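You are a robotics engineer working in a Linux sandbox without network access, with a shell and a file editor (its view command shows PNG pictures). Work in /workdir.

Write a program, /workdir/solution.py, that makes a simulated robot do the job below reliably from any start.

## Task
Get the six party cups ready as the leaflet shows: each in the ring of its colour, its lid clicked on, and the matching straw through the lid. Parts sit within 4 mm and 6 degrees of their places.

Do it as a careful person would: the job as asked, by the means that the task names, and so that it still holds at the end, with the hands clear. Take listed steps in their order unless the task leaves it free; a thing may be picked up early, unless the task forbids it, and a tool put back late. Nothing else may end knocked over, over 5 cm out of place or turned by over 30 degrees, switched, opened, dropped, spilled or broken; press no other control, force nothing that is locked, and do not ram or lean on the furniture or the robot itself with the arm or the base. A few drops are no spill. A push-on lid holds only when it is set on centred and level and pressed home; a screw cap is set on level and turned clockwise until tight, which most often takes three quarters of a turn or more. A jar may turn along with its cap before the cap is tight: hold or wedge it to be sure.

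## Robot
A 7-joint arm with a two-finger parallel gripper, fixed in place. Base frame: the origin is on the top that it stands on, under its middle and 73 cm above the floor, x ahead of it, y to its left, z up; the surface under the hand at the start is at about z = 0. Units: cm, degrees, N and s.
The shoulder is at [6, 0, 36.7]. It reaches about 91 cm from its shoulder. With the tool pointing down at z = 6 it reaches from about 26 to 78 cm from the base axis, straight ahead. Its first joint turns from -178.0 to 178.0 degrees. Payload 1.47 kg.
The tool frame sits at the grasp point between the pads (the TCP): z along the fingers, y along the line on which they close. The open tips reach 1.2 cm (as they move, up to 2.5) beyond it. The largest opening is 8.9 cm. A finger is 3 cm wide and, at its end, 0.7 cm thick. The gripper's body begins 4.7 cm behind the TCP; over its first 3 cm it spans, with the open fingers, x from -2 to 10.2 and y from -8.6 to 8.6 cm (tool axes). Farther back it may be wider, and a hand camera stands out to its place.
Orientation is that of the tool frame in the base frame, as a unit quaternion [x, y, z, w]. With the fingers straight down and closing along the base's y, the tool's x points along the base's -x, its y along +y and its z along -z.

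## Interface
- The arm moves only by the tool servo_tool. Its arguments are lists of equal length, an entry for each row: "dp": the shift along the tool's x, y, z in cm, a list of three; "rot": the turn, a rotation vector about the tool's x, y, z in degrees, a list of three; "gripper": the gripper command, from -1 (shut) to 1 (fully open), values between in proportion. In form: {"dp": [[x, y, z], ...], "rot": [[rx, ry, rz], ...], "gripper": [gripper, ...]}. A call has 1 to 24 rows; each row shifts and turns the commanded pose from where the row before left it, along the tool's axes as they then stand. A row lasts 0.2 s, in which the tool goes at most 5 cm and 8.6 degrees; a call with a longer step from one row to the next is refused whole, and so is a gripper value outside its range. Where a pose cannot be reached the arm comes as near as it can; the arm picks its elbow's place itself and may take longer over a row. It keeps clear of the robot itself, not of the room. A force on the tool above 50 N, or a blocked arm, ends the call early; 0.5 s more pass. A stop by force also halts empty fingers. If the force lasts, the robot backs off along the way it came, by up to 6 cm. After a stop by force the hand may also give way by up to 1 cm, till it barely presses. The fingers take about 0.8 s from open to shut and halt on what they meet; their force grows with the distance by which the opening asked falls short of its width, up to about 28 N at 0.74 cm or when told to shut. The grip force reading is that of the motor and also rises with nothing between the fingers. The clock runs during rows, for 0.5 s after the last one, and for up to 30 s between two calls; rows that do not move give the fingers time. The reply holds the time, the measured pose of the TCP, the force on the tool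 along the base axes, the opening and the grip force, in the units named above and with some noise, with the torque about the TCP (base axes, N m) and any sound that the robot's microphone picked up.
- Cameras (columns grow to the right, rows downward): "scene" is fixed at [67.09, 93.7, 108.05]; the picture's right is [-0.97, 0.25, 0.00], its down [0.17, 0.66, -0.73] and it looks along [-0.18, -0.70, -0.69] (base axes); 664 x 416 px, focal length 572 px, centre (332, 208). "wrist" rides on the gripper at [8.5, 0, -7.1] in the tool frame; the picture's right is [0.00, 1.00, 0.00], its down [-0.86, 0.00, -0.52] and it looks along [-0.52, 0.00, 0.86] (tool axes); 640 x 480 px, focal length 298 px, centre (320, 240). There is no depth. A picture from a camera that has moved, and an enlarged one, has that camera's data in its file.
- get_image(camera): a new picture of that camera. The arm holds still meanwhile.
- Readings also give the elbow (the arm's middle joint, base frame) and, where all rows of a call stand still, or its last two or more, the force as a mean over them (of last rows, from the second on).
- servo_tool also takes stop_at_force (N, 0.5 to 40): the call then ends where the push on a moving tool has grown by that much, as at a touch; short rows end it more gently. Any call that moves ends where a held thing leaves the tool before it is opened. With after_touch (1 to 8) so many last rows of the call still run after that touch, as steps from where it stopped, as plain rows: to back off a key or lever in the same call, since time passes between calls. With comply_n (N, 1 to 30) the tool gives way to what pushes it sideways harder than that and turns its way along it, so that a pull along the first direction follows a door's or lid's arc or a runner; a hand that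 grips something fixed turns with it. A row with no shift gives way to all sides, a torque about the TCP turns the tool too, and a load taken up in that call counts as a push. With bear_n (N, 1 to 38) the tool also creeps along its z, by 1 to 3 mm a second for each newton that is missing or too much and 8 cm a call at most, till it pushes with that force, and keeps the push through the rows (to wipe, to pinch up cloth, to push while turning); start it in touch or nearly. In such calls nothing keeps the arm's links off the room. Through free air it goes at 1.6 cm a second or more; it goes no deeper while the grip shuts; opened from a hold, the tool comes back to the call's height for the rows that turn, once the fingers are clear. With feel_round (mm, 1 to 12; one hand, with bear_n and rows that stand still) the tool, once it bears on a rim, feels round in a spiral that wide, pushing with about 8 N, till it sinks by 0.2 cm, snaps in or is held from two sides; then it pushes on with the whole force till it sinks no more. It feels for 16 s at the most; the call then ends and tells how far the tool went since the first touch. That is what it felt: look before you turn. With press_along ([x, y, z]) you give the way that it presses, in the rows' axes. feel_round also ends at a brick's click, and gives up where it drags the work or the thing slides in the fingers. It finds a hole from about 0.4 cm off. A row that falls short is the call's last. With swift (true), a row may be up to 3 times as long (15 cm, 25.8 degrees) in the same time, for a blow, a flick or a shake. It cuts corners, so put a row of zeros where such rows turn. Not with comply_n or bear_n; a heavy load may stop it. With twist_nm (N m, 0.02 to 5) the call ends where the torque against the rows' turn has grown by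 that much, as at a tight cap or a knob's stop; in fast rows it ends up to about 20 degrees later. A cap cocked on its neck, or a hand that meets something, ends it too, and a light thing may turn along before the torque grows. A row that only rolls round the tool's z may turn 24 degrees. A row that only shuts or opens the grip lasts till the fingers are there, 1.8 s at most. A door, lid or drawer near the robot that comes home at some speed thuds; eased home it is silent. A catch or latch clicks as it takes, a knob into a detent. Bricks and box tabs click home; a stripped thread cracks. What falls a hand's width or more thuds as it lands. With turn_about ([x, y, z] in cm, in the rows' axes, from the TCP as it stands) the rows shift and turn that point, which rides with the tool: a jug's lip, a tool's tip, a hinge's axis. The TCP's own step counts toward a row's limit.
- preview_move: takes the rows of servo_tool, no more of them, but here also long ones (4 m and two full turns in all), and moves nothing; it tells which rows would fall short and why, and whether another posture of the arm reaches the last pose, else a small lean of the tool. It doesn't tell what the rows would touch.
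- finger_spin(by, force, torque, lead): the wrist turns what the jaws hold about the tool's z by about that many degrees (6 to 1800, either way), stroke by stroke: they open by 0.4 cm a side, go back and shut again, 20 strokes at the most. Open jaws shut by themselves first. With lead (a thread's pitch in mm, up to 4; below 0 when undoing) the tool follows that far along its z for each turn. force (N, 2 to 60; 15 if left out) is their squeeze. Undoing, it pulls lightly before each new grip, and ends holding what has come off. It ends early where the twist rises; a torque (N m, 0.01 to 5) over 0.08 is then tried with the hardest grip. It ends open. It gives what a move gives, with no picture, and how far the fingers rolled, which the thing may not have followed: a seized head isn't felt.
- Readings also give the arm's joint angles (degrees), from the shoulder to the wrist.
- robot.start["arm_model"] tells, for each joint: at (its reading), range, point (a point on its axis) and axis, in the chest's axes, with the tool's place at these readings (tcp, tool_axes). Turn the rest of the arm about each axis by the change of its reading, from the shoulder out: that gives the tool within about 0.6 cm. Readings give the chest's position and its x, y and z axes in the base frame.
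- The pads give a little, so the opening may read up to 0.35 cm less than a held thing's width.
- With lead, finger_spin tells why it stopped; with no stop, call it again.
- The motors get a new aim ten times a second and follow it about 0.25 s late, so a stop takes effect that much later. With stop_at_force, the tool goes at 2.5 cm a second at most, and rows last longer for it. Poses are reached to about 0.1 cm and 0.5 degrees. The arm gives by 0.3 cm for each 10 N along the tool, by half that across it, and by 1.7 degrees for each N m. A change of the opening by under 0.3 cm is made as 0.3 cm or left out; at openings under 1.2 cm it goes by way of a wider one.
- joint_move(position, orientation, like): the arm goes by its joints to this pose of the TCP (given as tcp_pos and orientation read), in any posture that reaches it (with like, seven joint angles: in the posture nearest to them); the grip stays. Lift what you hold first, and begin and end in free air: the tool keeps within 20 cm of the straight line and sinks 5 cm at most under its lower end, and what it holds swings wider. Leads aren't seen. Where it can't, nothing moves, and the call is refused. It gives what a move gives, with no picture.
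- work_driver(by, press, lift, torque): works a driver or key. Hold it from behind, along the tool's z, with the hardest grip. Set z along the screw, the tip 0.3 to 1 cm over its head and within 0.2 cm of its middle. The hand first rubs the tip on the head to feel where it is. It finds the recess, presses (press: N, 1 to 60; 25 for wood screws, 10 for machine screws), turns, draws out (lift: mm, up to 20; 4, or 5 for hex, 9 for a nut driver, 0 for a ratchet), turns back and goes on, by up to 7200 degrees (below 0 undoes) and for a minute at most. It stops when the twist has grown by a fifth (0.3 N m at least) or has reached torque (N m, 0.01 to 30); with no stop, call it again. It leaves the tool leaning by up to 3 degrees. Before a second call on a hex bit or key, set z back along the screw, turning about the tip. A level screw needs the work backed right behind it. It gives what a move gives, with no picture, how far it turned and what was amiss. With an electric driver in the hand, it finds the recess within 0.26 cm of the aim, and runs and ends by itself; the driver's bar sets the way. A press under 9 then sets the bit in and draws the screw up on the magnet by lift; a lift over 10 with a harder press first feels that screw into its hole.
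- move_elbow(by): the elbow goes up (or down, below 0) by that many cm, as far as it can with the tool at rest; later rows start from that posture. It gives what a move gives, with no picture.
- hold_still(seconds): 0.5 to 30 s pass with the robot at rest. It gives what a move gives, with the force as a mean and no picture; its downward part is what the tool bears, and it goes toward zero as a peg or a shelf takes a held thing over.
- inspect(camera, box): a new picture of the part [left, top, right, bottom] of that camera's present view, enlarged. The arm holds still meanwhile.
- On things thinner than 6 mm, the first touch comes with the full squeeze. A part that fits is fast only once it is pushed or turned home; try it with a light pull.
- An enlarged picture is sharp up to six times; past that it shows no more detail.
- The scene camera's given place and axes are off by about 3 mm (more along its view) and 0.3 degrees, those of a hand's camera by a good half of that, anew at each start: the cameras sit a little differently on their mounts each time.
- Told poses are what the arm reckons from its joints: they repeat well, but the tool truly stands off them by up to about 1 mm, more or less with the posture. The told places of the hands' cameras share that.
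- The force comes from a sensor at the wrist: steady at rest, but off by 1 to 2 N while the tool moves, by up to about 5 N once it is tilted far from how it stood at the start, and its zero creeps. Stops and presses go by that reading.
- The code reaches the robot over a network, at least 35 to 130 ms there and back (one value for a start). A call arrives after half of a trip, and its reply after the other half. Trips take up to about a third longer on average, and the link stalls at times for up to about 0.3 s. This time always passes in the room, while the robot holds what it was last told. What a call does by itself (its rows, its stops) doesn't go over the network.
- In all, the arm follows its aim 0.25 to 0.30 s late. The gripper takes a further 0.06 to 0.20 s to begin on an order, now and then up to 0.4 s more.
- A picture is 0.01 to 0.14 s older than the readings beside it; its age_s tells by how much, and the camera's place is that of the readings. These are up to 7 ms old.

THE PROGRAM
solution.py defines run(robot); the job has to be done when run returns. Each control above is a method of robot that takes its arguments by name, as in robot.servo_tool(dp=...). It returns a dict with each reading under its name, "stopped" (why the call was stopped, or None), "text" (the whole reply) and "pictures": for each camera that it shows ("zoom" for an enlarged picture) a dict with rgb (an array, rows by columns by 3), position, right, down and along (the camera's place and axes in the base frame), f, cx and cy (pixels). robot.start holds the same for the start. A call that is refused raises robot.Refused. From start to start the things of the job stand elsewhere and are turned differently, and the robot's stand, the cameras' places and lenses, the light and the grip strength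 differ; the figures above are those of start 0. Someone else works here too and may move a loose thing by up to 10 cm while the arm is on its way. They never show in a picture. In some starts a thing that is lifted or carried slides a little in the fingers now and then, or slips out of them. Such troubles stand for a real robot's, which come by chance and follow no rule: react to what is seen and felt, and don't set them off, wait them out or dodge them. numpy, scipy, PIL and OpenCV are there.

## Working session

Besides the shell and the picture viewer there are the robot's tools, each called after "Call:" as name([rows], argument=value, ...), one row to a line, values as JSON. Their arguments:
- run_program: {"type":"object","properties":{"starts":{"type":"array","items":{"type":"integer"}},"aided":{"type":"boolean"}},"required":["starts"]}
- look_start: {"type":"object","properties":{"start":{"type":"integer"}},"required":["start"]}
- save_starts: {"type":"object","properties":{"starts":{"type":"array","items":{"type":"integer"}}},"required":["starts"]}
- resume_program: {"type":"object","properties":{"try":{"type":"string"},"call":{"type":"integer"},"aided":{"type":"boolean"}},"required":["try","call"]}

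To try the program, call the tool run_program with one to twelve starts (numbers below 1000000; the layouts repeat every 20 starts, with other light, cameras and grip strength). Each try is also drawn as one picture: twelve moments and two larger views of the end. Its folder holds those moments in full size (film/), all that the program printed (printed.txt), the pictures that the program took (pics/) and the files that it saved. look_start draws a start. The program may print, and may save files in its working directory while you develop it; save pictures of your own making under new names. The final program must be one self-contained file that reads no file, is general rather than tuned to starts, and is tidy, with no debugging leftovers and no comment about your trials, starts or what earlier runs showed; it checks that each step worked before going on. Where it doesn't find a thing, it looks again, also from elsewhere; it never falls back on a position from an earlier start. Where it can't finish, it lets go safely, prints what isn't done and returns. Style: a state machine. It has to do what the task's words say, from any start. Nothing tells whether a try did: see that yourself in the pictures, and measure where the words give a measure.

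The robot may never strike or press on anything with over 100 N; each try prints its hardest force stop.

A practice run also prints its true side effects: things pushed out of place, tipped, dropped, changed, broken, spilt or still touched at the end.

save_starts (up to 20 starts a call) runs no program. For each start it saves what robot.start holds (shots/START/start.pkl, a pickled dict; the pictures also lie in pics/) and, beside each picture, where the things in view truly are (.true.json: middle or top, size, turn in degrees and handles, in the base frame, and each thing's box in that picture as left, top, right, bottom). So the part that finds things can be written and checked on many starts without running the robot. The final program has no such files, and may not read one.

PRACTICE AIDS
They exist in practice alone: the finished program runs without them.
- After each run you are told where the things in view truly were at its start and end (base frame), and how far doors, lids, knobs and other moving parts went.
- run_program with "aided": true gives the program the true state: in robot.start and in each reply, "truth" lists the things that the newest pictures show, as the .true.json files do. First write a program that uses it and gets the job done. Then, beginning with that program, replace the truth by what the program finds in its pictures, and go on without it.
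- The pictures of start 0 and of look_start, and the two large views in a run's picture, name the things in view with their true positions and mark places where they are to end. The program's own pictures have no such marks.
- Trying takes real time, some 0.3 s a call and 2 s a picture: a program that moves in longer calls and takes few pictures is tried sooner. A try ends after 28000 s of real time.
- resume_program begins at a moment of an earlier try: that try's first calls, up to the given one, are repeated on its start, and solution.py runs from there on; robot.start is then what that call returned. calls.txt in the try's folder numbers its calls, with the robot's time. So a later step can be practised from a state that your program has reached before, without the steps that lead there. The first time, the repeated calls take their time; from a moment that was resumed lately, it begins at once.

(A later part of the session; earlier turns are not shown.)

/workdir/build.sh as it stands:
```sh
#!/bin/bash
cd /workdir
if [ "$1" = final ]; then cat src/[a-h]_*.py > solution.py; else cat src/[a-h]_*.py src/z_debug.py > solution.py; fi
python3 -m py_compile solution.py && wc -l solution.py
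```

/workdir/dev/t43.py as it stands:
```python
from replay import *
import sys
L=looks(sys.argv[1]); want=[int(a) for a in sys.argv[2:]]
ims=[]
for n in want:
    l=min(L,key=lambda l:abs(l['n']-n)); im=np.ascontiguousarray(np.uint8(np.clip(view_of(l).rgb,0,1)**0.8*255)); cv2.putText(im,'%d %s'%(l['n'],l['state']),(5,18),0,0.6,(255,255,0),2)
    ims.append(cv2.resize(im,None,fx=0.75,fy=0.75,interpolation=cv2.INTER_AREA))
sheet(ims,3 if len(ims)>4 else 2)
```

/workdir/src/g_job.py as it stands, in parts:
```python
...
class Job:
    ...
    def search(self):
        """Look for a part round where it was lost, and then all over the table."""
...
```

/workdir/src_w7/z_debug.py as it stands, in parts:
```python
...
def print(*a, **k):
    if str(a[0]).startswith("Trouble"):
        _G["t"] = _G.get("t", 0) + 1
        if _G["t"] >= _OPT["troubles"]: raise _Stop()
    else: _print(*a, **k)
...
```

```bash
cd /workdir; cat src/d_plan.py
```

```text
# ---------------------------------------------------------------- the arm and what it may hit

class Arm:
    """The arm's kinematics, for many poses at once, in the posture with the elbow up."""

    def __init__(self, start):
        model = start["arm_model"]
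        chest = Pose(np.array(start["chest position"]), np.array(start["chest axes"]).T)
        self.rest = np.array(model["at"])
        self.points = chest.to_base(model["point"])
        self.axes = unit(np.array(model["axis"]) @ chest.R.T)
        self.tool = Pose(chest.to_base(model["tcp"]), chest.R @ np.array(model["tool_axes"]).T)
        self.skews = np.array([np.cross(np.eye(3), axis) for axis in self.axes])

    def forward(self, joints):
        """The tool's poses, and a point on each joint's axis with that axis."""
        R, shift = np.tile(np.eye(3), (len(joints), 1, 1)), np.zeros((len(joints), 3))
        points, axes = [], []
        for point, axis, skew, angle in zip(self.points, self.axes, self.skews, np.radians(joints - self.rest).T):
            points.append(R @ point + shift)
            axes.append(R @ axis)
            R = R @ (np.eye(3) + np.sin(angle)[:, None, None] * skew + (1 - np.cos(angle))[:, None, None] * (skew @ skew))
            shift = points[-1] - R @ point
        return Pose(R @ self.tool.p + shift, R @ self.tool.R), np.stack(points, 1), np.stack(axes, 1)

    def solve(self, poses):
        """Joint angles, joint places and strain for these poses; the strain is endless out of reach."""
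        polar = to_polar(poses)
        joints = np.tile([0.0, 10, 0, 120, 0, 50, 0], (len(polar), 1))
        joints[:, 0], joints[:, 6] = polar[:, 1], -polar[:, 3]
        ease = np.array([1, 1, 0.1, 1, 1, 1, 1])
        for _ in range(16):
            tool, points, axes = self.forward(joints)
            miss = np.hstack([poses.p - tool.p, 20 * np.radians(turn_of(poses.R @ tool.R.swapaxes(1, 2)))])
            slopes = np.concatenate([np.cross(axes, tool.p[:, None] - points), 20 * axes], 2) * ease[:, None]
            step = np.degrees(slopes @ np.linalg.solve(slopes.swapaxes(1, 2) @ slopes + np.eye(6), miss[..., None]))[..., 0]
            joints += ease * step / np.maximum(np.abs(step).max(1, keepdims=True) / 25, 1)
        stretch = np.linalg.norm(points[:, 4] - SHOULDER, axis=1)
        strain = (excess(stretch, 59.5, 63.8) + excess(joints[:, 3], 166, 178) + excess(-joints[:, 1], 45, 65)
                  + excess(np.abs(joints[:, 4]), 30, 110) + excess(np.abs(joints[:, 6]), 140, 170)
                  + excess(np.abs(joints[:, 2]), 5, 40) + excess(-joints[:, 5], -28, -8))
        return joints, points, np.where(np.linalg.norm(miss, axis=1) < 0.2, strain, np.inf)


def excess(value, free, limit):
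    """A cost that is nil up to free, grows to 2 at the limit and is endless past it."""
    share = np.maximum((value - free) / (limit - free), 0)
    return np.where(share > 1, np.inf, 2 * share ** 2)


def to_polar(poses):
    """Poses as radius and bearing about the first axis, height, the camera's side and the tool's tilt."""
    x, y = (poses.p - SHOULDER)[..., 0], (poses.p - SHOULDER)[..., 1]
    azimuth = np.degrees(np.arctan2(y, x))
    local = turn(np.multiply.outer(-azimuth, EZ)) @ poses.R @ TOOL_DOWN
    up = local[..., 2]
    tilt = unit(np.cross(EZ, up)) * np.degrees(np.arccos(np.clip(up[..., 2:], -1, 1)))
    side = turn_of(turn(-tilt) @ local)[..., 2]
    return np.stack([np.hypot(x, y), azimuth, poses.p[..., 2], side, tilt[..., 0], tilt[..., 1]], -1)


def from_polar(polar):
    radius, azimuth, z, side, tilt_x, tilt_y = np.moveaxis(np.asarray(polar, float), -1, 0)
    swing = turn(np.multiply.outer(azimuth, EZ))
    tilt = turn(np.stack([tilt_x, tilt_y, 0 * z], -1))
    place = SHOULDER * [1, 1, 0] + radius[..., None] * swing[..., 0] + z[..., None] * EZ
    return Pose(place, swing @ tilt @ turn(np.multiply.outer(side, EZ)) @ TOOL_DOWN)


@dataclass
class Solid:
    """A box of three half sizes, or a cylinder along its z of a radius and a half height."""
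    pose: Pose
    half: tuple

    def distance(self, points):
        local = np.abs(self.pose.to_local(points))
        if len(self.half) == 2:
            local = np.stack([np.hypot(local[..., 0], local[..., 1]), local[..., 2]], -1)
        beyond = local - self.half
        return np.linalg.norm(np.maximum(beyond, 0), axis=-1) + np.minimum(beyond.max(-1), 0)


def upright(centre, half, yaw=0.0):
    return Solid(Pose(np.asarray(centre, float), turn(yaw * EZ)), half)


def part_solids(part):
    pieces = {"cup": [(0, CUP_HEIGHT / 2, (CUP_RIM + CUP_FOOT) / 2), (CUP_HEIGHT / 2, CUP_HEIGHT, CUP_RIM)],
              "lid": [(0, LID_DISC, LID_RADIUS), (LID_DISC, LID_HEIGHT, HUB_RADIUS)],
              "straw": [(0, STRAW_LENGTH, STRAW_RADIUS)]}[part.kind]
    axes = align(EZ, part.axis)
    return [Solid(Pose(part.at((low + high) / 2), axes), (radius, (high - low) / 2)) for low, high, radius in pieces]


TABLE = upright((0, 0, -20), (200, 200, 20))
STAND = [upright((0.15, 4.2, 8.4), (13.65, 17.3, 1.7)), upright((6, 0, 11.3), (6.8, 1.3)),
         upright((6, 0, 19), (5.8, 9)), upright((6, 0, 35), (8.5, 9)), upright((-10.8, 16.7, 60), (4, 50))]


def hand_balls(gap):
    """Balls (x, y, z, radius) that cover the hand, in the tool frame."""
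    tip, half = tip_reach(gap), gap / 2
    finger = [(x, half + 0.4, tip - z, 0.45) for x in (-1.1, 0, 1.1) for z in (0.45, 1.5, 2.5, 3.5)]
    finger += [(x, half + y, tip - z, radius) for x in (-0.6, 0.6)
               for y, z, radius in ((1.1, 4.6, 1.05), (1.8, 5.3, 1.2), (2.6, 6.1, 1.55))]
    finger += [(0, half / 2 + 3.05, tip / 2 - 7.6, 1.8), (0, 0.8 * half + 4.1, tip - 7.35, 0.9)]
    body = [(0, y, z, 2.25) for y in (1, 3) for z in (-6.7, -9)] + [(0, 2.0, -12, 3.2)]
    box = [(-4.7, 0.75, z, 1.15) for z in (-8.9, -10.1, -11.3)]
    side = np.array(finger + body + box)
    wrist = [(0, 0, z, 4.4) for z in (-14, -17, -21, -25)] + [(0, -4.2, -16.8, 1.1)]
    camera = [(9.1, 0, -8.1, 2.25), (6.8, 0, -10, 1.3), (4.8, 0, -11.6, 1.3)]
    return np.vstack([side, side * [1, -1, 1, 1], wrist, camera])


def part_balls(part):
    if part.kind == "straw":
        return np.c_[part.at(np.linspace(0.4, STRAW_LENGTH, 16)), np.full(16, 0.45)]
    rings = [(0.45, LID_RADIUS)] if part.kind == "lid" else zip((0.45, 2.3, 4.3, 6.3, 8.1), np.linspace(CUP_FOOT, CUP_RIM, 5))
    centres = np.vstack([circle(part.at(height), part.axis, radius - 0.4, 14)[0] for height, radius in rings])
    return np.c_[centres, np.full(len(centres), 0.45)]


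def crowding(poses, balls, solids, wanted, least):
    """For each pose, a cost of the balls' nearness to the solids; endless where they come within least."""
    centres = poses.p[:, None] + balls[:, :3] @ poses.R.swapaxes(1, 2)
    size = (np.linalg.norm(balls[:, :3], axis=1) + balls[:, 3]).max()
    cost = np.zeros(len(centres))
    for solid in solids:
        near = solid.distance(poses.p) < size + wanted
        if near.any():
            cost[near] += excess(-(solid.distance(centres[near]) - balls[:, 3]).min(1), -wanted, -least)
    return cost


# ---------------------------------------------------------------- planning

def nominal_hold(kind, lean, lower=0.0, grounded=False):
    """A part in the tool frame as it is to be held: the fingers at this angle to its axis, and this much lower than usual.

    A lid is taken by its hub, or from its open side by its skirt. A straw that lies on something is
    taken with the pads' lowest corner.
    """
    sine, cosine = np.sin(np.radians(lean)), np.cos(np.radians(lean))
    if kind == "lid" and cosine < 0:
        height, point = 0.35, (0, 0, tip_reach(2 * LID_RADIUS) - 0.7)
    elif kind == "lid":
        aside = np.clip(-2.0 * sine, -0.7, 0.7)
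        height, point = LID_DISC + 0.17 + (1.5 - abs(aside)) * abs(sine), (aside, 0, tip_reach(2 * HUB_RADIUS))
    elif kind == "cup":
        height, point = CUP_HEIGHT - 0.6, (0, 0, 0.3)
    elif grounded:
        corner = np.array([1.5 * np.sign(lean), 0, tip_reach(2 * STRAW_RADIUS)])
        height, point = STRAW_LENGTH - 1.2, corner - STRAW_RADIUS * np.sign(lean) * np.array([cosine, 0, sine])
    else:
        height, point = STRAW_LENGTH - 1.4, (0, 0, 0.6)
    axis = np.array([sine, 0, -cosine])
    return Part(kind, None, point - (height - lower) * axis, axis)


def lean_of(held):
    return float(np.degrees(np.arctan2(held.axis[0], -held.axis[2])))


def girth(held):
    """How wide a held part is between the fingers."""
    if held.kind == "cup":
        return 2 * float(np.interp(1.7 - held.foot @ held.axis, (0, CUP_HEIGHT), (CUP_FOOT, CUP_RIM)))
    return 2 * (STRAW_RADIUS if held.kind == "straw" else LID_RADIUS if held.axis[2] > 0 else HUB_RADIUS)


def opening(width):
    """The fingers' gap round a part of this width."""
    return max(width + 1.5, 2.6)


def working_holds(part):
    """(price, lean, lower) of the holds with which a part can be fitted in its place."""
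    low, high = STRAW_LEANS if part.kind == "straw" else (-60 - 25 * part.fallen, 60 + 25 * part.fallen)
    return [(LEAN_PRICE[part.kind] * (abs(lean) / 20) ** 1.5 + (max(-lean - 25 - 25 * part.fallen, 0) / 8) ** 2
             + (part.kind == "straw") * 3 * (max(lean - 10, 0) / 10) ** 2, lean, 0.0) for lean in range(low, high + 1, 5)]


def spare_holds(part):
    """(price, lean, lower) of the holds with which a part can be moved elsewhere or turned over."""
    if part.kind == "lid":
        handy = (137, -113) if part.tilt > 90 else (0,)
        return [(min(abs(wrap(lean - each)) for each in handy) / 4, lean, 0.0) for lean in range(-175, 181, 5)]
    leans, places = (range(-150, 151, 15), (0, 2.3, 4.6, 6.9)) if part.kind == "cup" else (range(-90, 1, 15), (0, 3, 6))
    return [(((abs(lean) - part.tilt) / 40) ** 2 + abs(lower - places[1]) / 6, lean, lower) for lean in leans for lower in places]


def poses_for(held, goal, yaws):
    """Tool poses that make a held part coincide with a goal, with the camera on the side of each yaw."""
    level = align(TOOL_DOWN @ held.axis, EZ) @ TOOL_DOWN
    R = align(EZ, goal.axis) @ turn(np.multiply.outer(yaws, EZ)) @ level
    return Pose(goal.foot - R @ held.foot, R)


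def aside_for_look(held, poses):
    """The level shift that brings what is under a held part into the camera's view."""
    distance = max({"cup": 3.5, "lid": 4.0, "straw": 2.0}[held.kind] + lean_of(held) / 11, 0)
    return -distance * unit(np.cross(poses.R[..., 1], -EZ))


def straight(start, end, step=3.5):
    """Poses along a straight line, without the first, with shorter steps at both ends."""
    swing = turn_of(end.R @ start.R.T)
    shares = eased(max(np.linalg.norm(end.p - start.p) / step, np.linalg.norm(swing) / 7))
    return Pose(start.p + np.outer(shares, end.p - start.p), turn(np.outer(shares, swing)) @ start.R)


def eased(steps):
    count = int(np.ceil(steps))
    weights = np.r_[0.5, np.ones(count - 1), 0.5] if count > 1 else np.ones(1)
    return np.cumsum(weights) / weights.sum()


def polar_path(corners):
    """Poses along the lines between polar corners, without the first."""
    rows = []
    for start, end in zip(corners, corners[1:]):
        change = end - start
        length = np.linalg.norm([change[0], np.radians(change[1]) * max(start[0], end[0]), change[2]])
        swing = abs(change[1] + change[3]) + np.linalg.norm(change[4:]) + abs(change[1]) * np.radians(np.hypot(*end[4:]) + np.hypot(*start[4:]))
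        if length > 0.01 or swing > 0.01 or not rows:
            rows.append(start + np.outer(eased(max(length / 3.8, swing / 7.5)), change))
    return from_polar(np.vstack(rows))


@dataclass
class Grasp:
    """How to take a part: the hold, the tool's pose, the way out, and whether the tips go down to what it lies on."""
    part: Part
    hold: Part
    pose: Pose
    way_out: np.ndarray
    grounded: bool
    cost: float

    def follow(self, seen):
        """Adapt to a better measure of the part's pose."""
        R = align(self.pose.R @ self.hold.axis, seen.axis) @ self.pose.R
        self.pose = Pose(seen.foot - R @ self.hold.foot, R)


class Planner:
    """Chooses grasps, viewpoints and routes that the arm reaches with room to spare."""

    def __init__(self, arm, scene):
        self.arm, self.scene = arm, scene
        self.chance = np.random.default_rng(0)
        self.whim = 0.0

    def strain(self, poses):
        """The cost of the arm's posture, and of its forearm's nearness to the tall things."""
        _, points, strain = self.arm.solve(poses)
        forearm = np.stack([points[:, 3] + share * (points[:, 4] - points[:, 3]) for share in (0.4, 0.7, 1.0)], 1)
        for solid in self.scene.furniture():
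            strain = strain + excess(-solid.distance(forearm).min(1), -9.0, -6.0)
        return strain

    def side_cost(self, poses):
        return 0.12 * (to_polar(poses)[:, 3] / 90) ** 2 + self.whim * self.chance.random(len(poses.p))

    def grasp_at(self, part, hold, grounded, solids):
        """The best grasp of a part with this hold."""
        yaws = np.degrees(np.arctan2(part.axis[1], part.axis[0])) + np.arange(0, 360, 7.5)
        poses = poses_for(hold, part, yaws)
        hand, checked = hand_balls(opening(girth(hold))), poses.moved(0.7 * grounded * EZ)
        cost = np.max([crowding(checked.backed(back), hand, solids, 2.2, 0.3) for back in (0, 2.5, 5, STANDOFF)], 0)
        if part.tilt > 60:
            cost += excess(np.abs(poses.R[:, 2, 1]), 0.0, 0.14 if grounded else 0.8)
        if not np.isfinite(cost.min()):
            return None
        cost += self.side_cost(poses) + self.strain(poses) + self.strain(poses.backed(STANDOFF))
        up = EZ if part.fallen else part.axis
        sunk = not part.fallen and min(solid.distance(part.at(0.5)) for solid in solids) < 0
        ways = [unit(up - share * (poses.R[..., 2] + up)) for share in ((0.0,) if sunk else (0.0, 1.0, 1.5))]
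        lifts = np.array([np.max([np.maximum(crowding(poses.moved(way * rise), hand_balls(girth(hold)), solids, 2.0, 0.2),
                                             crowding(poses.moved(way * rise), part_balls(hold), solids, 2.0, -0.7))
                                  for rise in np.linspace(4.6 if sunk else 2.5, STANDOFF, 3)], 0) for way in ways])
        best = int(np.argmin(cost + lifts.min(0)))
        return Grasp(part, hold, poses[best], ways[lifts[:, best].argmin()][best], grounded, float(cost[best] + lifts[:, best].min()))

    def placing(self, held, goal):
        """The best side for the camera while a held part is put at its goal, and the cost of it."""
        yaws = bearing(goal.foot) + np.arange(-165, 181, 7.5)
        poses = poses_for(held, goal, yaws)
        above = poses.moved(self.scene.clear_rise(goal) * EZ)
        look = above.moved(aside_for_look(held, above))
        under = [part for part in self.scene.placed.values() if apart(part.foot, goal.foot) < CUP_RIM]
        hand, solids = hand_balls(opening(girth(held))), self.scene.solids(without=under)
        cost = np.max([crowding(each, hand, solids, 2.2, 0.3) for each in (poses, poses.moved(3 * EZ), above, look)], 0)
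        if np.isfinite(cost.min()):
            cost += self.side_cost(poses) + np.max([self.strain(each) for each in (poses, above, look)], 0)
            cost += crowding(look, part_balls(held), solids, 1.5, 0.5)
        return yaws[cost.argmin()], float(cost.min())

    def grasp(self, part, goal=None, without=()):
        """The best grasp for taking a part to its goal or, with no goal, just for moving it; or None."""
        solids, manners = self.scene.solids(without=[part, *without]), [(part, False)]
        if part.kind == "straw" and part.fallen:
            manners = [(end, grounded) for end in (part, part.flipped()) for grounded in (False, True)]
        best, least = None, np.inf
        for price, lean, lower in sorted(working_holds(part) if goal else spare_holds(part)):
            for end, grounded in manners:
                hold = nominal_hold(part.kind, lean, lower, grounded)
                grasp = self.grasp_at(end, hold, grounded, solids) if price + grounded < least else None
                if grasp and grasp.cost + price + grounded < least:
                    grasp.cost += price + grounded + (self.placing(hold, goal)[1] if goal else 0)
                    if grasp.cost < least:
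                        best, least = grasp, grasp.cost
        return best

    def blocker(self, part):
        """The nearest of the loose cups and lids that keep the hand from a part, or None."""
        others = [other for other in self.scene.near(part) if other in self.scene.loose and other.kind != "straw"]
        if others and self.grasp(part, without=others):
            return min(others, key=lambda other: apart(other.middle, part.middle))
        return None

    def resting_place(self, held, goal):
        """Where to leave a held part so that it is easily taken to its goal, and the camera's side for it."""
        doubtful = []
        for place in self.scene.resting_places(held):
            yaw, cost = self.placing(held, place)
            if cost < 6:
                grasp = self.grasp(place, goal) if place.fallen and held.kind != "lid" else None
                doubtful.append((grasp.cost if grasp else np.inf, len(doubtful), place, yaw))
                if not place.fallen or held.kind == "lid" or len(doubtful) == 6:
                    break
        if not doubtful:
            raise Trouble(f"there is no room to put the {held.name} down")
        return min(doubtful)[2:]

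    def viewpoint(self, point, distance, side=0.0, lean=0.0, held=None):
        """A pose from which the camera sees a point, as near as can be to this side and lean."""
        sides, leans = (grid.ravel() for grid in np.meshgrid(np.arange(-150, 151, 15), np.arange(-30, 51, 10)))
        R = tool_axes(bearing(point) + sides, leans)
        balls = self.balls(FULL_GAP, held)
        for farther in (0, 5, 10, 16):
            poses = Pose(point - R @ (CAMERA_AT + (distance + farther) * LINE_OF_SIGHT), R)
            cost = ((sides - side) / 70) ** 2 + ((leans - lean) / 22) ** 2 + self.whim * self.chance.random(len(R))
            cost += self.strain(poses) + crowding(poses, balls, self.scene.solids(), 5.0, 2.5)
            if np.isfinite(cost.min()):
                return poses[cost.argmin()]
        raise Trouble("there is no place to look from")

    @staticmethod
    def balls(gap, held):
        return np.vstack([hand_balls(gap), part_balls(held)]) if held else hand_balls(gap)

    def route(self, start, end, gap, held=None):
        """Up, round the robot and down: the lowest such path that keeps well clear."""
        first, last = to_polar(start), to_polar(end)
        balls, solids = self.balls(gap, held), self.scene.solids()
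        ends = min(max(crowding(pose[None], balls, solids, 3.0, -1.0)[0] for pose in (start, end)), 2.0)
        best, best_cost = None, np.inf
        for rise in (None, 0, 3, 6, 10, 14, 19, 25):
            for radii in ((0, 99), (27, 99), (30, 48)):
                corners = [first, last]
                if rise is not None:
                    height = min(max(first[2], last[2]) + rise, max(first[2], last[2], 46))
                    corners[1:1] = [np.r_[np.clip(c[0], *radii), c[1], height, c[3:]] for c in (first, last)]
                path = polar_path(corners)
                dense = Pose(np.vstack([path.p, (path.p[1:] + path.p[:-1]) / 2]), np.vstack([path.R, path.R[1:]]))
                cost = 0.02 * len(path.p) + self.whim * self.chance.random()
                if cost < best_cost:
                    nearness = crowding(dense, balls, solids, 3.0, -1.0)
                    cost += 6 * max(nearness.max() - ends, 0) + 0.6 * nearness.sum()
                if cost < best_cost and np.isfinite(crowding(dense, balls, solids, 1.0, 0.1).max()):
                    cost += self.strain(path).max()
                    if cost < best_cost:
                        best, best_cost = path, cost
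        if best is None:
            raise Trouble("there is no clear route")
        return best
```

```bash
cd /workdir/dev; python3 t43.py 034_start243 65 72 75; cd ..; ./build.sh
```

```text
2209 solution.py
```

View /workdir/view/a.png

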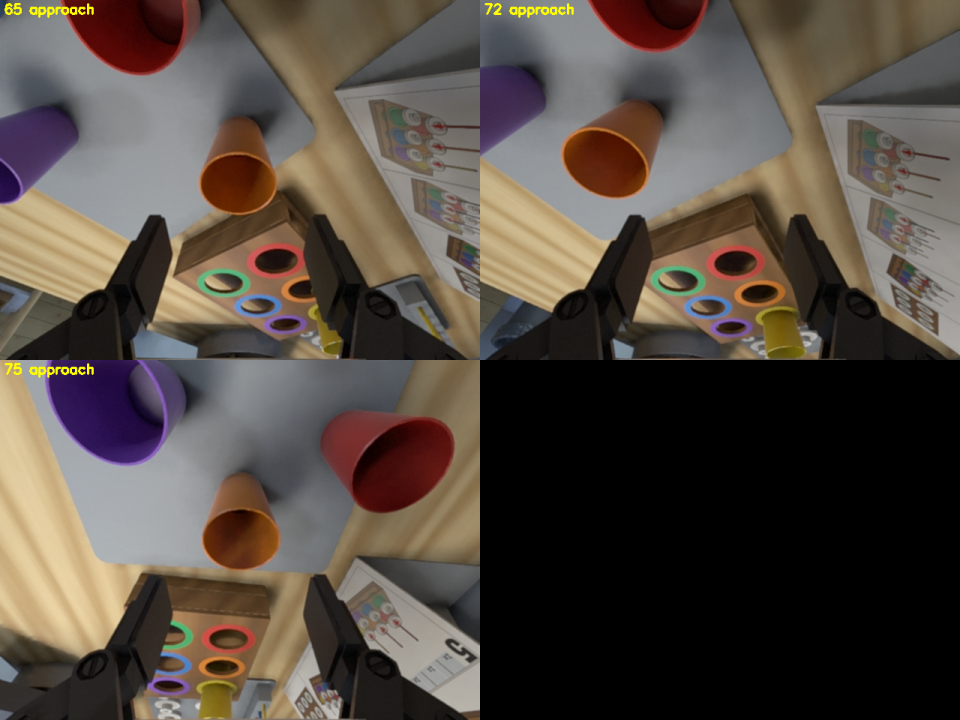

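```bash
cd /workdir; grep -n "straw has left\|straw is not seen\|missed the" runs/034_start24[57]/trace.txt runs/034_start25[01]/trace.txt | cut -c1-150; python3 - <<'EOF'
import re,glob
for d in sorted(glob.glob('/workdir/runs/034_start2*')):
    L=open(d+'/trace.txt').read().splitlines()
    out=[];cur=None
    for l in L:
        if l.startswith('== take') and 'straw' in l: cur=[l.split("'")[3][:3]]; out.append(cur)
        elif l.startswith('=='): 
            if cur is not None and l.startswith('== carry'): pass
            else: cur=None if not l.startswith('== take') else cur
        elif cur is not None:
            m=re.search(r' g([\d.]+)/([-\d.]+)',l)
            if m and float(m.group(1))<1.0: cur.append(m.group(1)+'/'+m.group(2))
            if 'trouble' in l: cur.append('!!'+l[10:45])
    print(d[-3:])
    for c in out: print('   ',' '.join(c))
EOF
```

```text
runs/034_start245/trace.txt:674:!! trouble the red straw has left the fingers
runs/034_start247/trace.txt:595:!! trouble the yellow straw has left the fingers
runs/034_start247/trace.txt:632:!! trouble the yellow straw has left the fingers
runs/034_start247/trace.txt:677:!! trouble the yellow straw has left the fingers
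runs/034_start250/trace.txt:779:!! trouble the blue straw has left the fingers
runs/034_start250/trace.txt:878:!! trouble the green straw has left the fingers
runs/034_start251/trace.txt:678:!! trouble the orange straw has left the fingers
240
    yel 0.80/0.4 0.80/0.2 0.80/0.0 0.80/0.0 0.80/0.0 0.84/0.1 0.72/1.5 0.72/1.3 0.72/1.2 0.72/1.0
    ora 0.84/0.1 0.72/1.0 0.72/0.5 0.72/0.1 0.72/0.7
    red 0.84/0.1 0.76/0.6 0.76/0.9 0.76/0.8 0.76/0.9
    pur 0.88/0.1 0.80/0.2 0.80/0.2 0.80/0.1 0.80/0.0 0.80/0.1 0.72/1.3 0.72/1.4 0.72/2.3 0.72/1.9 0.72/0.9
    blu 0.80/0.0 0.80/0.1 0.80/0.0 0.80/0.0 0.84/0.0 0.72/1.3 0.72/1.6 0.72/1.3
    gre 0.80/0.1 0.80/0.0 0.80/0.0 0.84/0.0 0.72/0.9 0.72/0.8 0.72/0.7 0.72/1.1
241
    yel 0.88/0.0 0.80/0.6 0.80/0.4 0.80/0.7 0.80/0.1
    ora 0.80/0.7 0.80/0.3 0.80/1.1 0.80/0.4
    red 0.80/0.5 0.80/0.2 0.80/0.5 0.80/0.5 0.80/0.1 0.80/0.3 0.80/0.1 0.80/0.2 0.80/0.2 0.80/0.3 0.80/0.6
    pur 0.80/0.9 0.80/0.7 0.80/0.0 0.80/0.2
    blu 0.80/0.0 0.76/0.0 0.76/0.0 0.76/0.1 0.76/0.9 0.76/1.1 0.76/1.2
    gre 0.76/0.8 0.76/0.9 0.76/0.4 0.76/0.8
242
    yel 0.79/0.4 0.79/0.0 0.79/0.3 0.79/0.3 0.79/0.0 0.79/0.1 0.79/0.0 0.79/0.2 0.79/0.5 0.79/0.3 0.79/0.2
    ora 0.76/0.0 0.76/0.4 0.76/1.1 0.76/0.6 0.76/0.9 0.76/0.3 0.76/1.1
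    red 0.76/0.5 0.76/0.5 0.73/0.8 0.76/0.4 0.76/0.6
    pur 0.89/0.0 0.76/0.0 0.76/0.4 0.76/0.9 0.76/0.9 0.76/0.9 0.76/0.8 0.76/0.2
    blu 0.76/0.1 0.76/0.8 0.76/0.6 0.76/0.7
    gre 0.89/0.0 0.76/0.0 0.76/0.2 0.76/1.1 0.76/0.6 0.76/0.2
243
    yel 0.80/0.1 0.80/0.0 0.80/0.0 0.84/0.0 0.72/1.4 0.72/1.1 0.72/1.1
    ora 0.84/0.1 0.72/0.6 0.72/1.2 0.72/0.7 0.72/0.8
    red 0.84/0.0 0.72/0.5 0.84/0.0 0.72/0.8 0.72/0.5 0.72/0.9 0.72/0.7
    pur 0.84/0.0 0.72/0.8 0.72/0.5 0.72/1.1 0.72/0.8
    blu 0.84/0.0 0.72/1.1 0.72/1.0 0.72/0.8
    gre 0.84/0.1 0.76/0.6 0.76/0.7 0.76/0.3 0.76/0.8 0.76/1.6
244
    yel 0.76/0.7 0.76/0.2 0.76/0.6
    ora 0.76/0.6 0.76/0.8 0.76/0.5 0.76/0.4
    red 0.76/0.5 0.76/0.7 0.76/0.1 0.76/0.7 0.76/0.8
    pur 0.76/0.1 0.76/0.3 0.72/1.2 0.72/1.0 0.72/1.0 0.72/1.6
    blu 0.84/0.1 0.72/1.1 0.72/0.9 0.72/0.5
    gre 0.84/0.0 0.72/1.0 0.72/1.1 0.72/0.8 0.72/1.4
245
    yel 0.79/0.4 0.79/0.5 0.79/0.6 0.79/0.3 0.79/0.5
    ora 0.79/0.7 0.79/0.2 0.79/0.1 0.79/0.0
    red 0.79/0.0 0.79/0.1 0.79/0.1 0.79/0.0 0.79/0.1 0.79/0.1 0.79/0.0 0.79/0.1 0.79/0.1 0.79/0.1 0.79/0.1 0.79/0.1 !! the red straw has left the fingers
    red 0.79/0.3 0.79/0.3 0.79/0.0 0.79/0.0 0.79/0.2 0.84/0.0 0.73/1.3 0.73/1.0 0.73/0.5 0.73/1.4
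    pur 0.84/0.1 0.77/1.5 0.77/0.5 0.77/1.2 0.77/1.1
    blu 0.88/0.1 0.79/0.7 0.79/0.8 0.79/0.3
    gre 0.77/0.3 0.77/0.9 0.77/0.6 0.77/0.5 0.77/0.4
246
    yel 0.76/0.7 0.76/1.3 0.76/0.9
    ora 0.76/0.8 0.76/1.1 0.76/0.7 0.76/1.0
    red 0.76/0.8 0.76/1.1 0.76/0.6 0.76/0.8
    pur 0.88/0.1 0.80/0.3 0.80/0.4 0.80/0.3 0.80/0.1 0.80/0.0 0.80/0.0 0.72/1.9 0.72/1.5 0.72/1.4 0.72/1.5
    blu 0.80/0.1 0.80/0.0 0.80/0.1 0.80/0.1 0.84/0.0 0.72/0.8 0.72/1.5 0.72/1.4
    gre 0.84/0.1 0.76/0.7 0.76/1.1 0.76/1.4 0.76/0.7
247
    yel 0.87/0.0 0.81/0.3 0.81/0.5 0.81/0.2 0.81/0.3 0.81/0.3 0.81/0.1 0.81/0.1 0.81/0.0 0.81/0.1 0.81/0.0 !! the yellow straw has left the fing
    yel 0.81/0.0 0.81/0.1 0.81/0.1 0.81/0.7 0.81/0.1 0.81/0.0 !! the yellow straw has left the fing
    yel 0.81/0.2 0.81/0.3 0.81/0.3 0.81/0.0 0.81/0.1 0.81/0.0 0.81/0.0 0.81/0.0 0.81/0.0 0.81/0.0 !! the yellow straw has left the fing
    yel 0.85/0.1 0.87/0.1 0.81/0.1 0.81/0.9 0.81/0.9 0.81/0.3
    ora 0.81/1.0 0.81/0.3 0.81/0.7 0.81/0.4
    red 0.81/0.9 0.81/0.5 0.81/0.4 0.81/0.6
    pur 0.81/0.8 0.81/0.8 0.81/0.4 0.81/0.4
    blu 0.81/0.0 0.81/0.6 0.81/0.2 0.81/0.4 0.81/0.0
    gre 0.81/0.9 0.81/0.8 0.81/0.4 0.81/0.4
248
    yel 0.76/0.6 0.76/0.8 0.76/0.5
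    ora 0.71/1.7 0.71/1.2 0.71/1.2 0.71/1.0
    red 0.84/0.0 0.76/0.6 0.76/0.8 0.76/1.0
    pur 0.71/0.8 0.76/0.7 0.76/0.8 0.76/0.8
    blu 0.88/0.1 0.76/0.7 0.76/0.1 0.76/0.5
    gre 0.76/0.6 0.76/0.7 0.76/0.9 0.76/0.5
249
    yel 0.80/0.0 0.80/0.0 0.80/0.0 0.80/0.1 0.80/0.0 0.80/0.0 0.80/0.0 0.83/0.0 0.70/1.3 0.70/1.2 0.70/0.9
    ora 0.83/0.0 0.90/0.1 0.77/0.5 0.77/0.1 0.77/1.2 0.77/0.5 0.77/0.4 0.77/0.6
    red 0.77/1.1 0.77/0.1 0.77/0.7 0.77/0.4
    pur 0.77/0.7 0.77/0.4 0.77/0.6 0.77/0.5
    blu 0.77/0.2 0.90/0.1 0.77/0.7 0.77/0.3 0.77/0.7
    gre 0.77/0.6 0.77/0.6 0.77/0.6 0.77/0.9
250
    yel 0.75/1.1 0.75/0.7 0.75/1.0 0.75/0.9
    ora 0.88/0.1 0.81/0.5 0.81/0.9 0.81/0.3 0.81/0.4 0.81/0.4 0.81/0.2
    red 0.81/0.2 0.81/0.0 0.81/0.3 0.81/0.4 0.81/0.1 0.81/0.2 0.81/0.5 0.81/0.4 0.81/0.1 0.81/0.2 0.81/0.3
    pur 0.81/0.7 0.81/0.4 0.81/0.3 0.81/0.6
    blu 0.81/0.3 0.81/0.0 0.81/0.1 0.81/0.2 0.81/0.0 0.81/0.1 0.81/0.1 0.81/0.0 0.81/0.0 0.81/0.1 !! the blue straw has left the finger
    blu 0.81/0.1 0.83/0.0 0.75/0.9 0.75/0.7 0.75/1.0
    gre 0.88/0.1 0.81/0.2 0.81/0.2 0.81/0.0 0.81/0.2 0.81/0.1 0.81/0.0 0.81/0.1 0.81/0.1 0.81/0.1 0.81/0.0 0.81/0.0 !! the green straw has left the finge
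    gre 0.81/0.0 0.81/0.1 0.81/0.1 0.81/0.2 0.83/0.1 0.75/1.2 0.75/0.7 0.75/1.1 0.75/0.8
251
    yel 0.80/0.0 0.80/0.2 0.80/0.1 0.80/0.5 0.80/0.1 0.80/0.3 0.80/0.0 0.80/0.2 0.80/0.0 0.80/0.3
    ora 0.80/0.1 0.80/0.0 0.80/0.5 0.80/0.0 0.80/0.0 0.80/0.1 0.80/0.0 0.80/0.0 0.80/0.1 0.80/0.0 0.80/0.1 0.80/0.1 !! the orange straw has left the fing
    ora 0.80/0.1 0.80/0.1 0.84/0.0 0.72/1.0 0.72/0.9 0.72/0.5 0.72/0.8
    red 0.80/0.1 0.84/0.0 0.84/0.0 0.76/0.4 0.72/0.2 0.72/1.1 0.72/0.8 0.72/1.1
    pur 0.80/0.0 0.80/0.1 0.80/0.0 0.84/0.1 0.72/1.0 0.72/0.8 0.72/0.3 0.72/0.3
    blu 0.84/0.0 0.72/0.5 0.88/0.1 0.76/0.7 0.76/1.0 0.76/0.6
    gre 0.76/0.3 0.76/0.3 0.76/0.3 0.72/0.7 0.72/0.7 0.72/1.1 0.72/1.7
```

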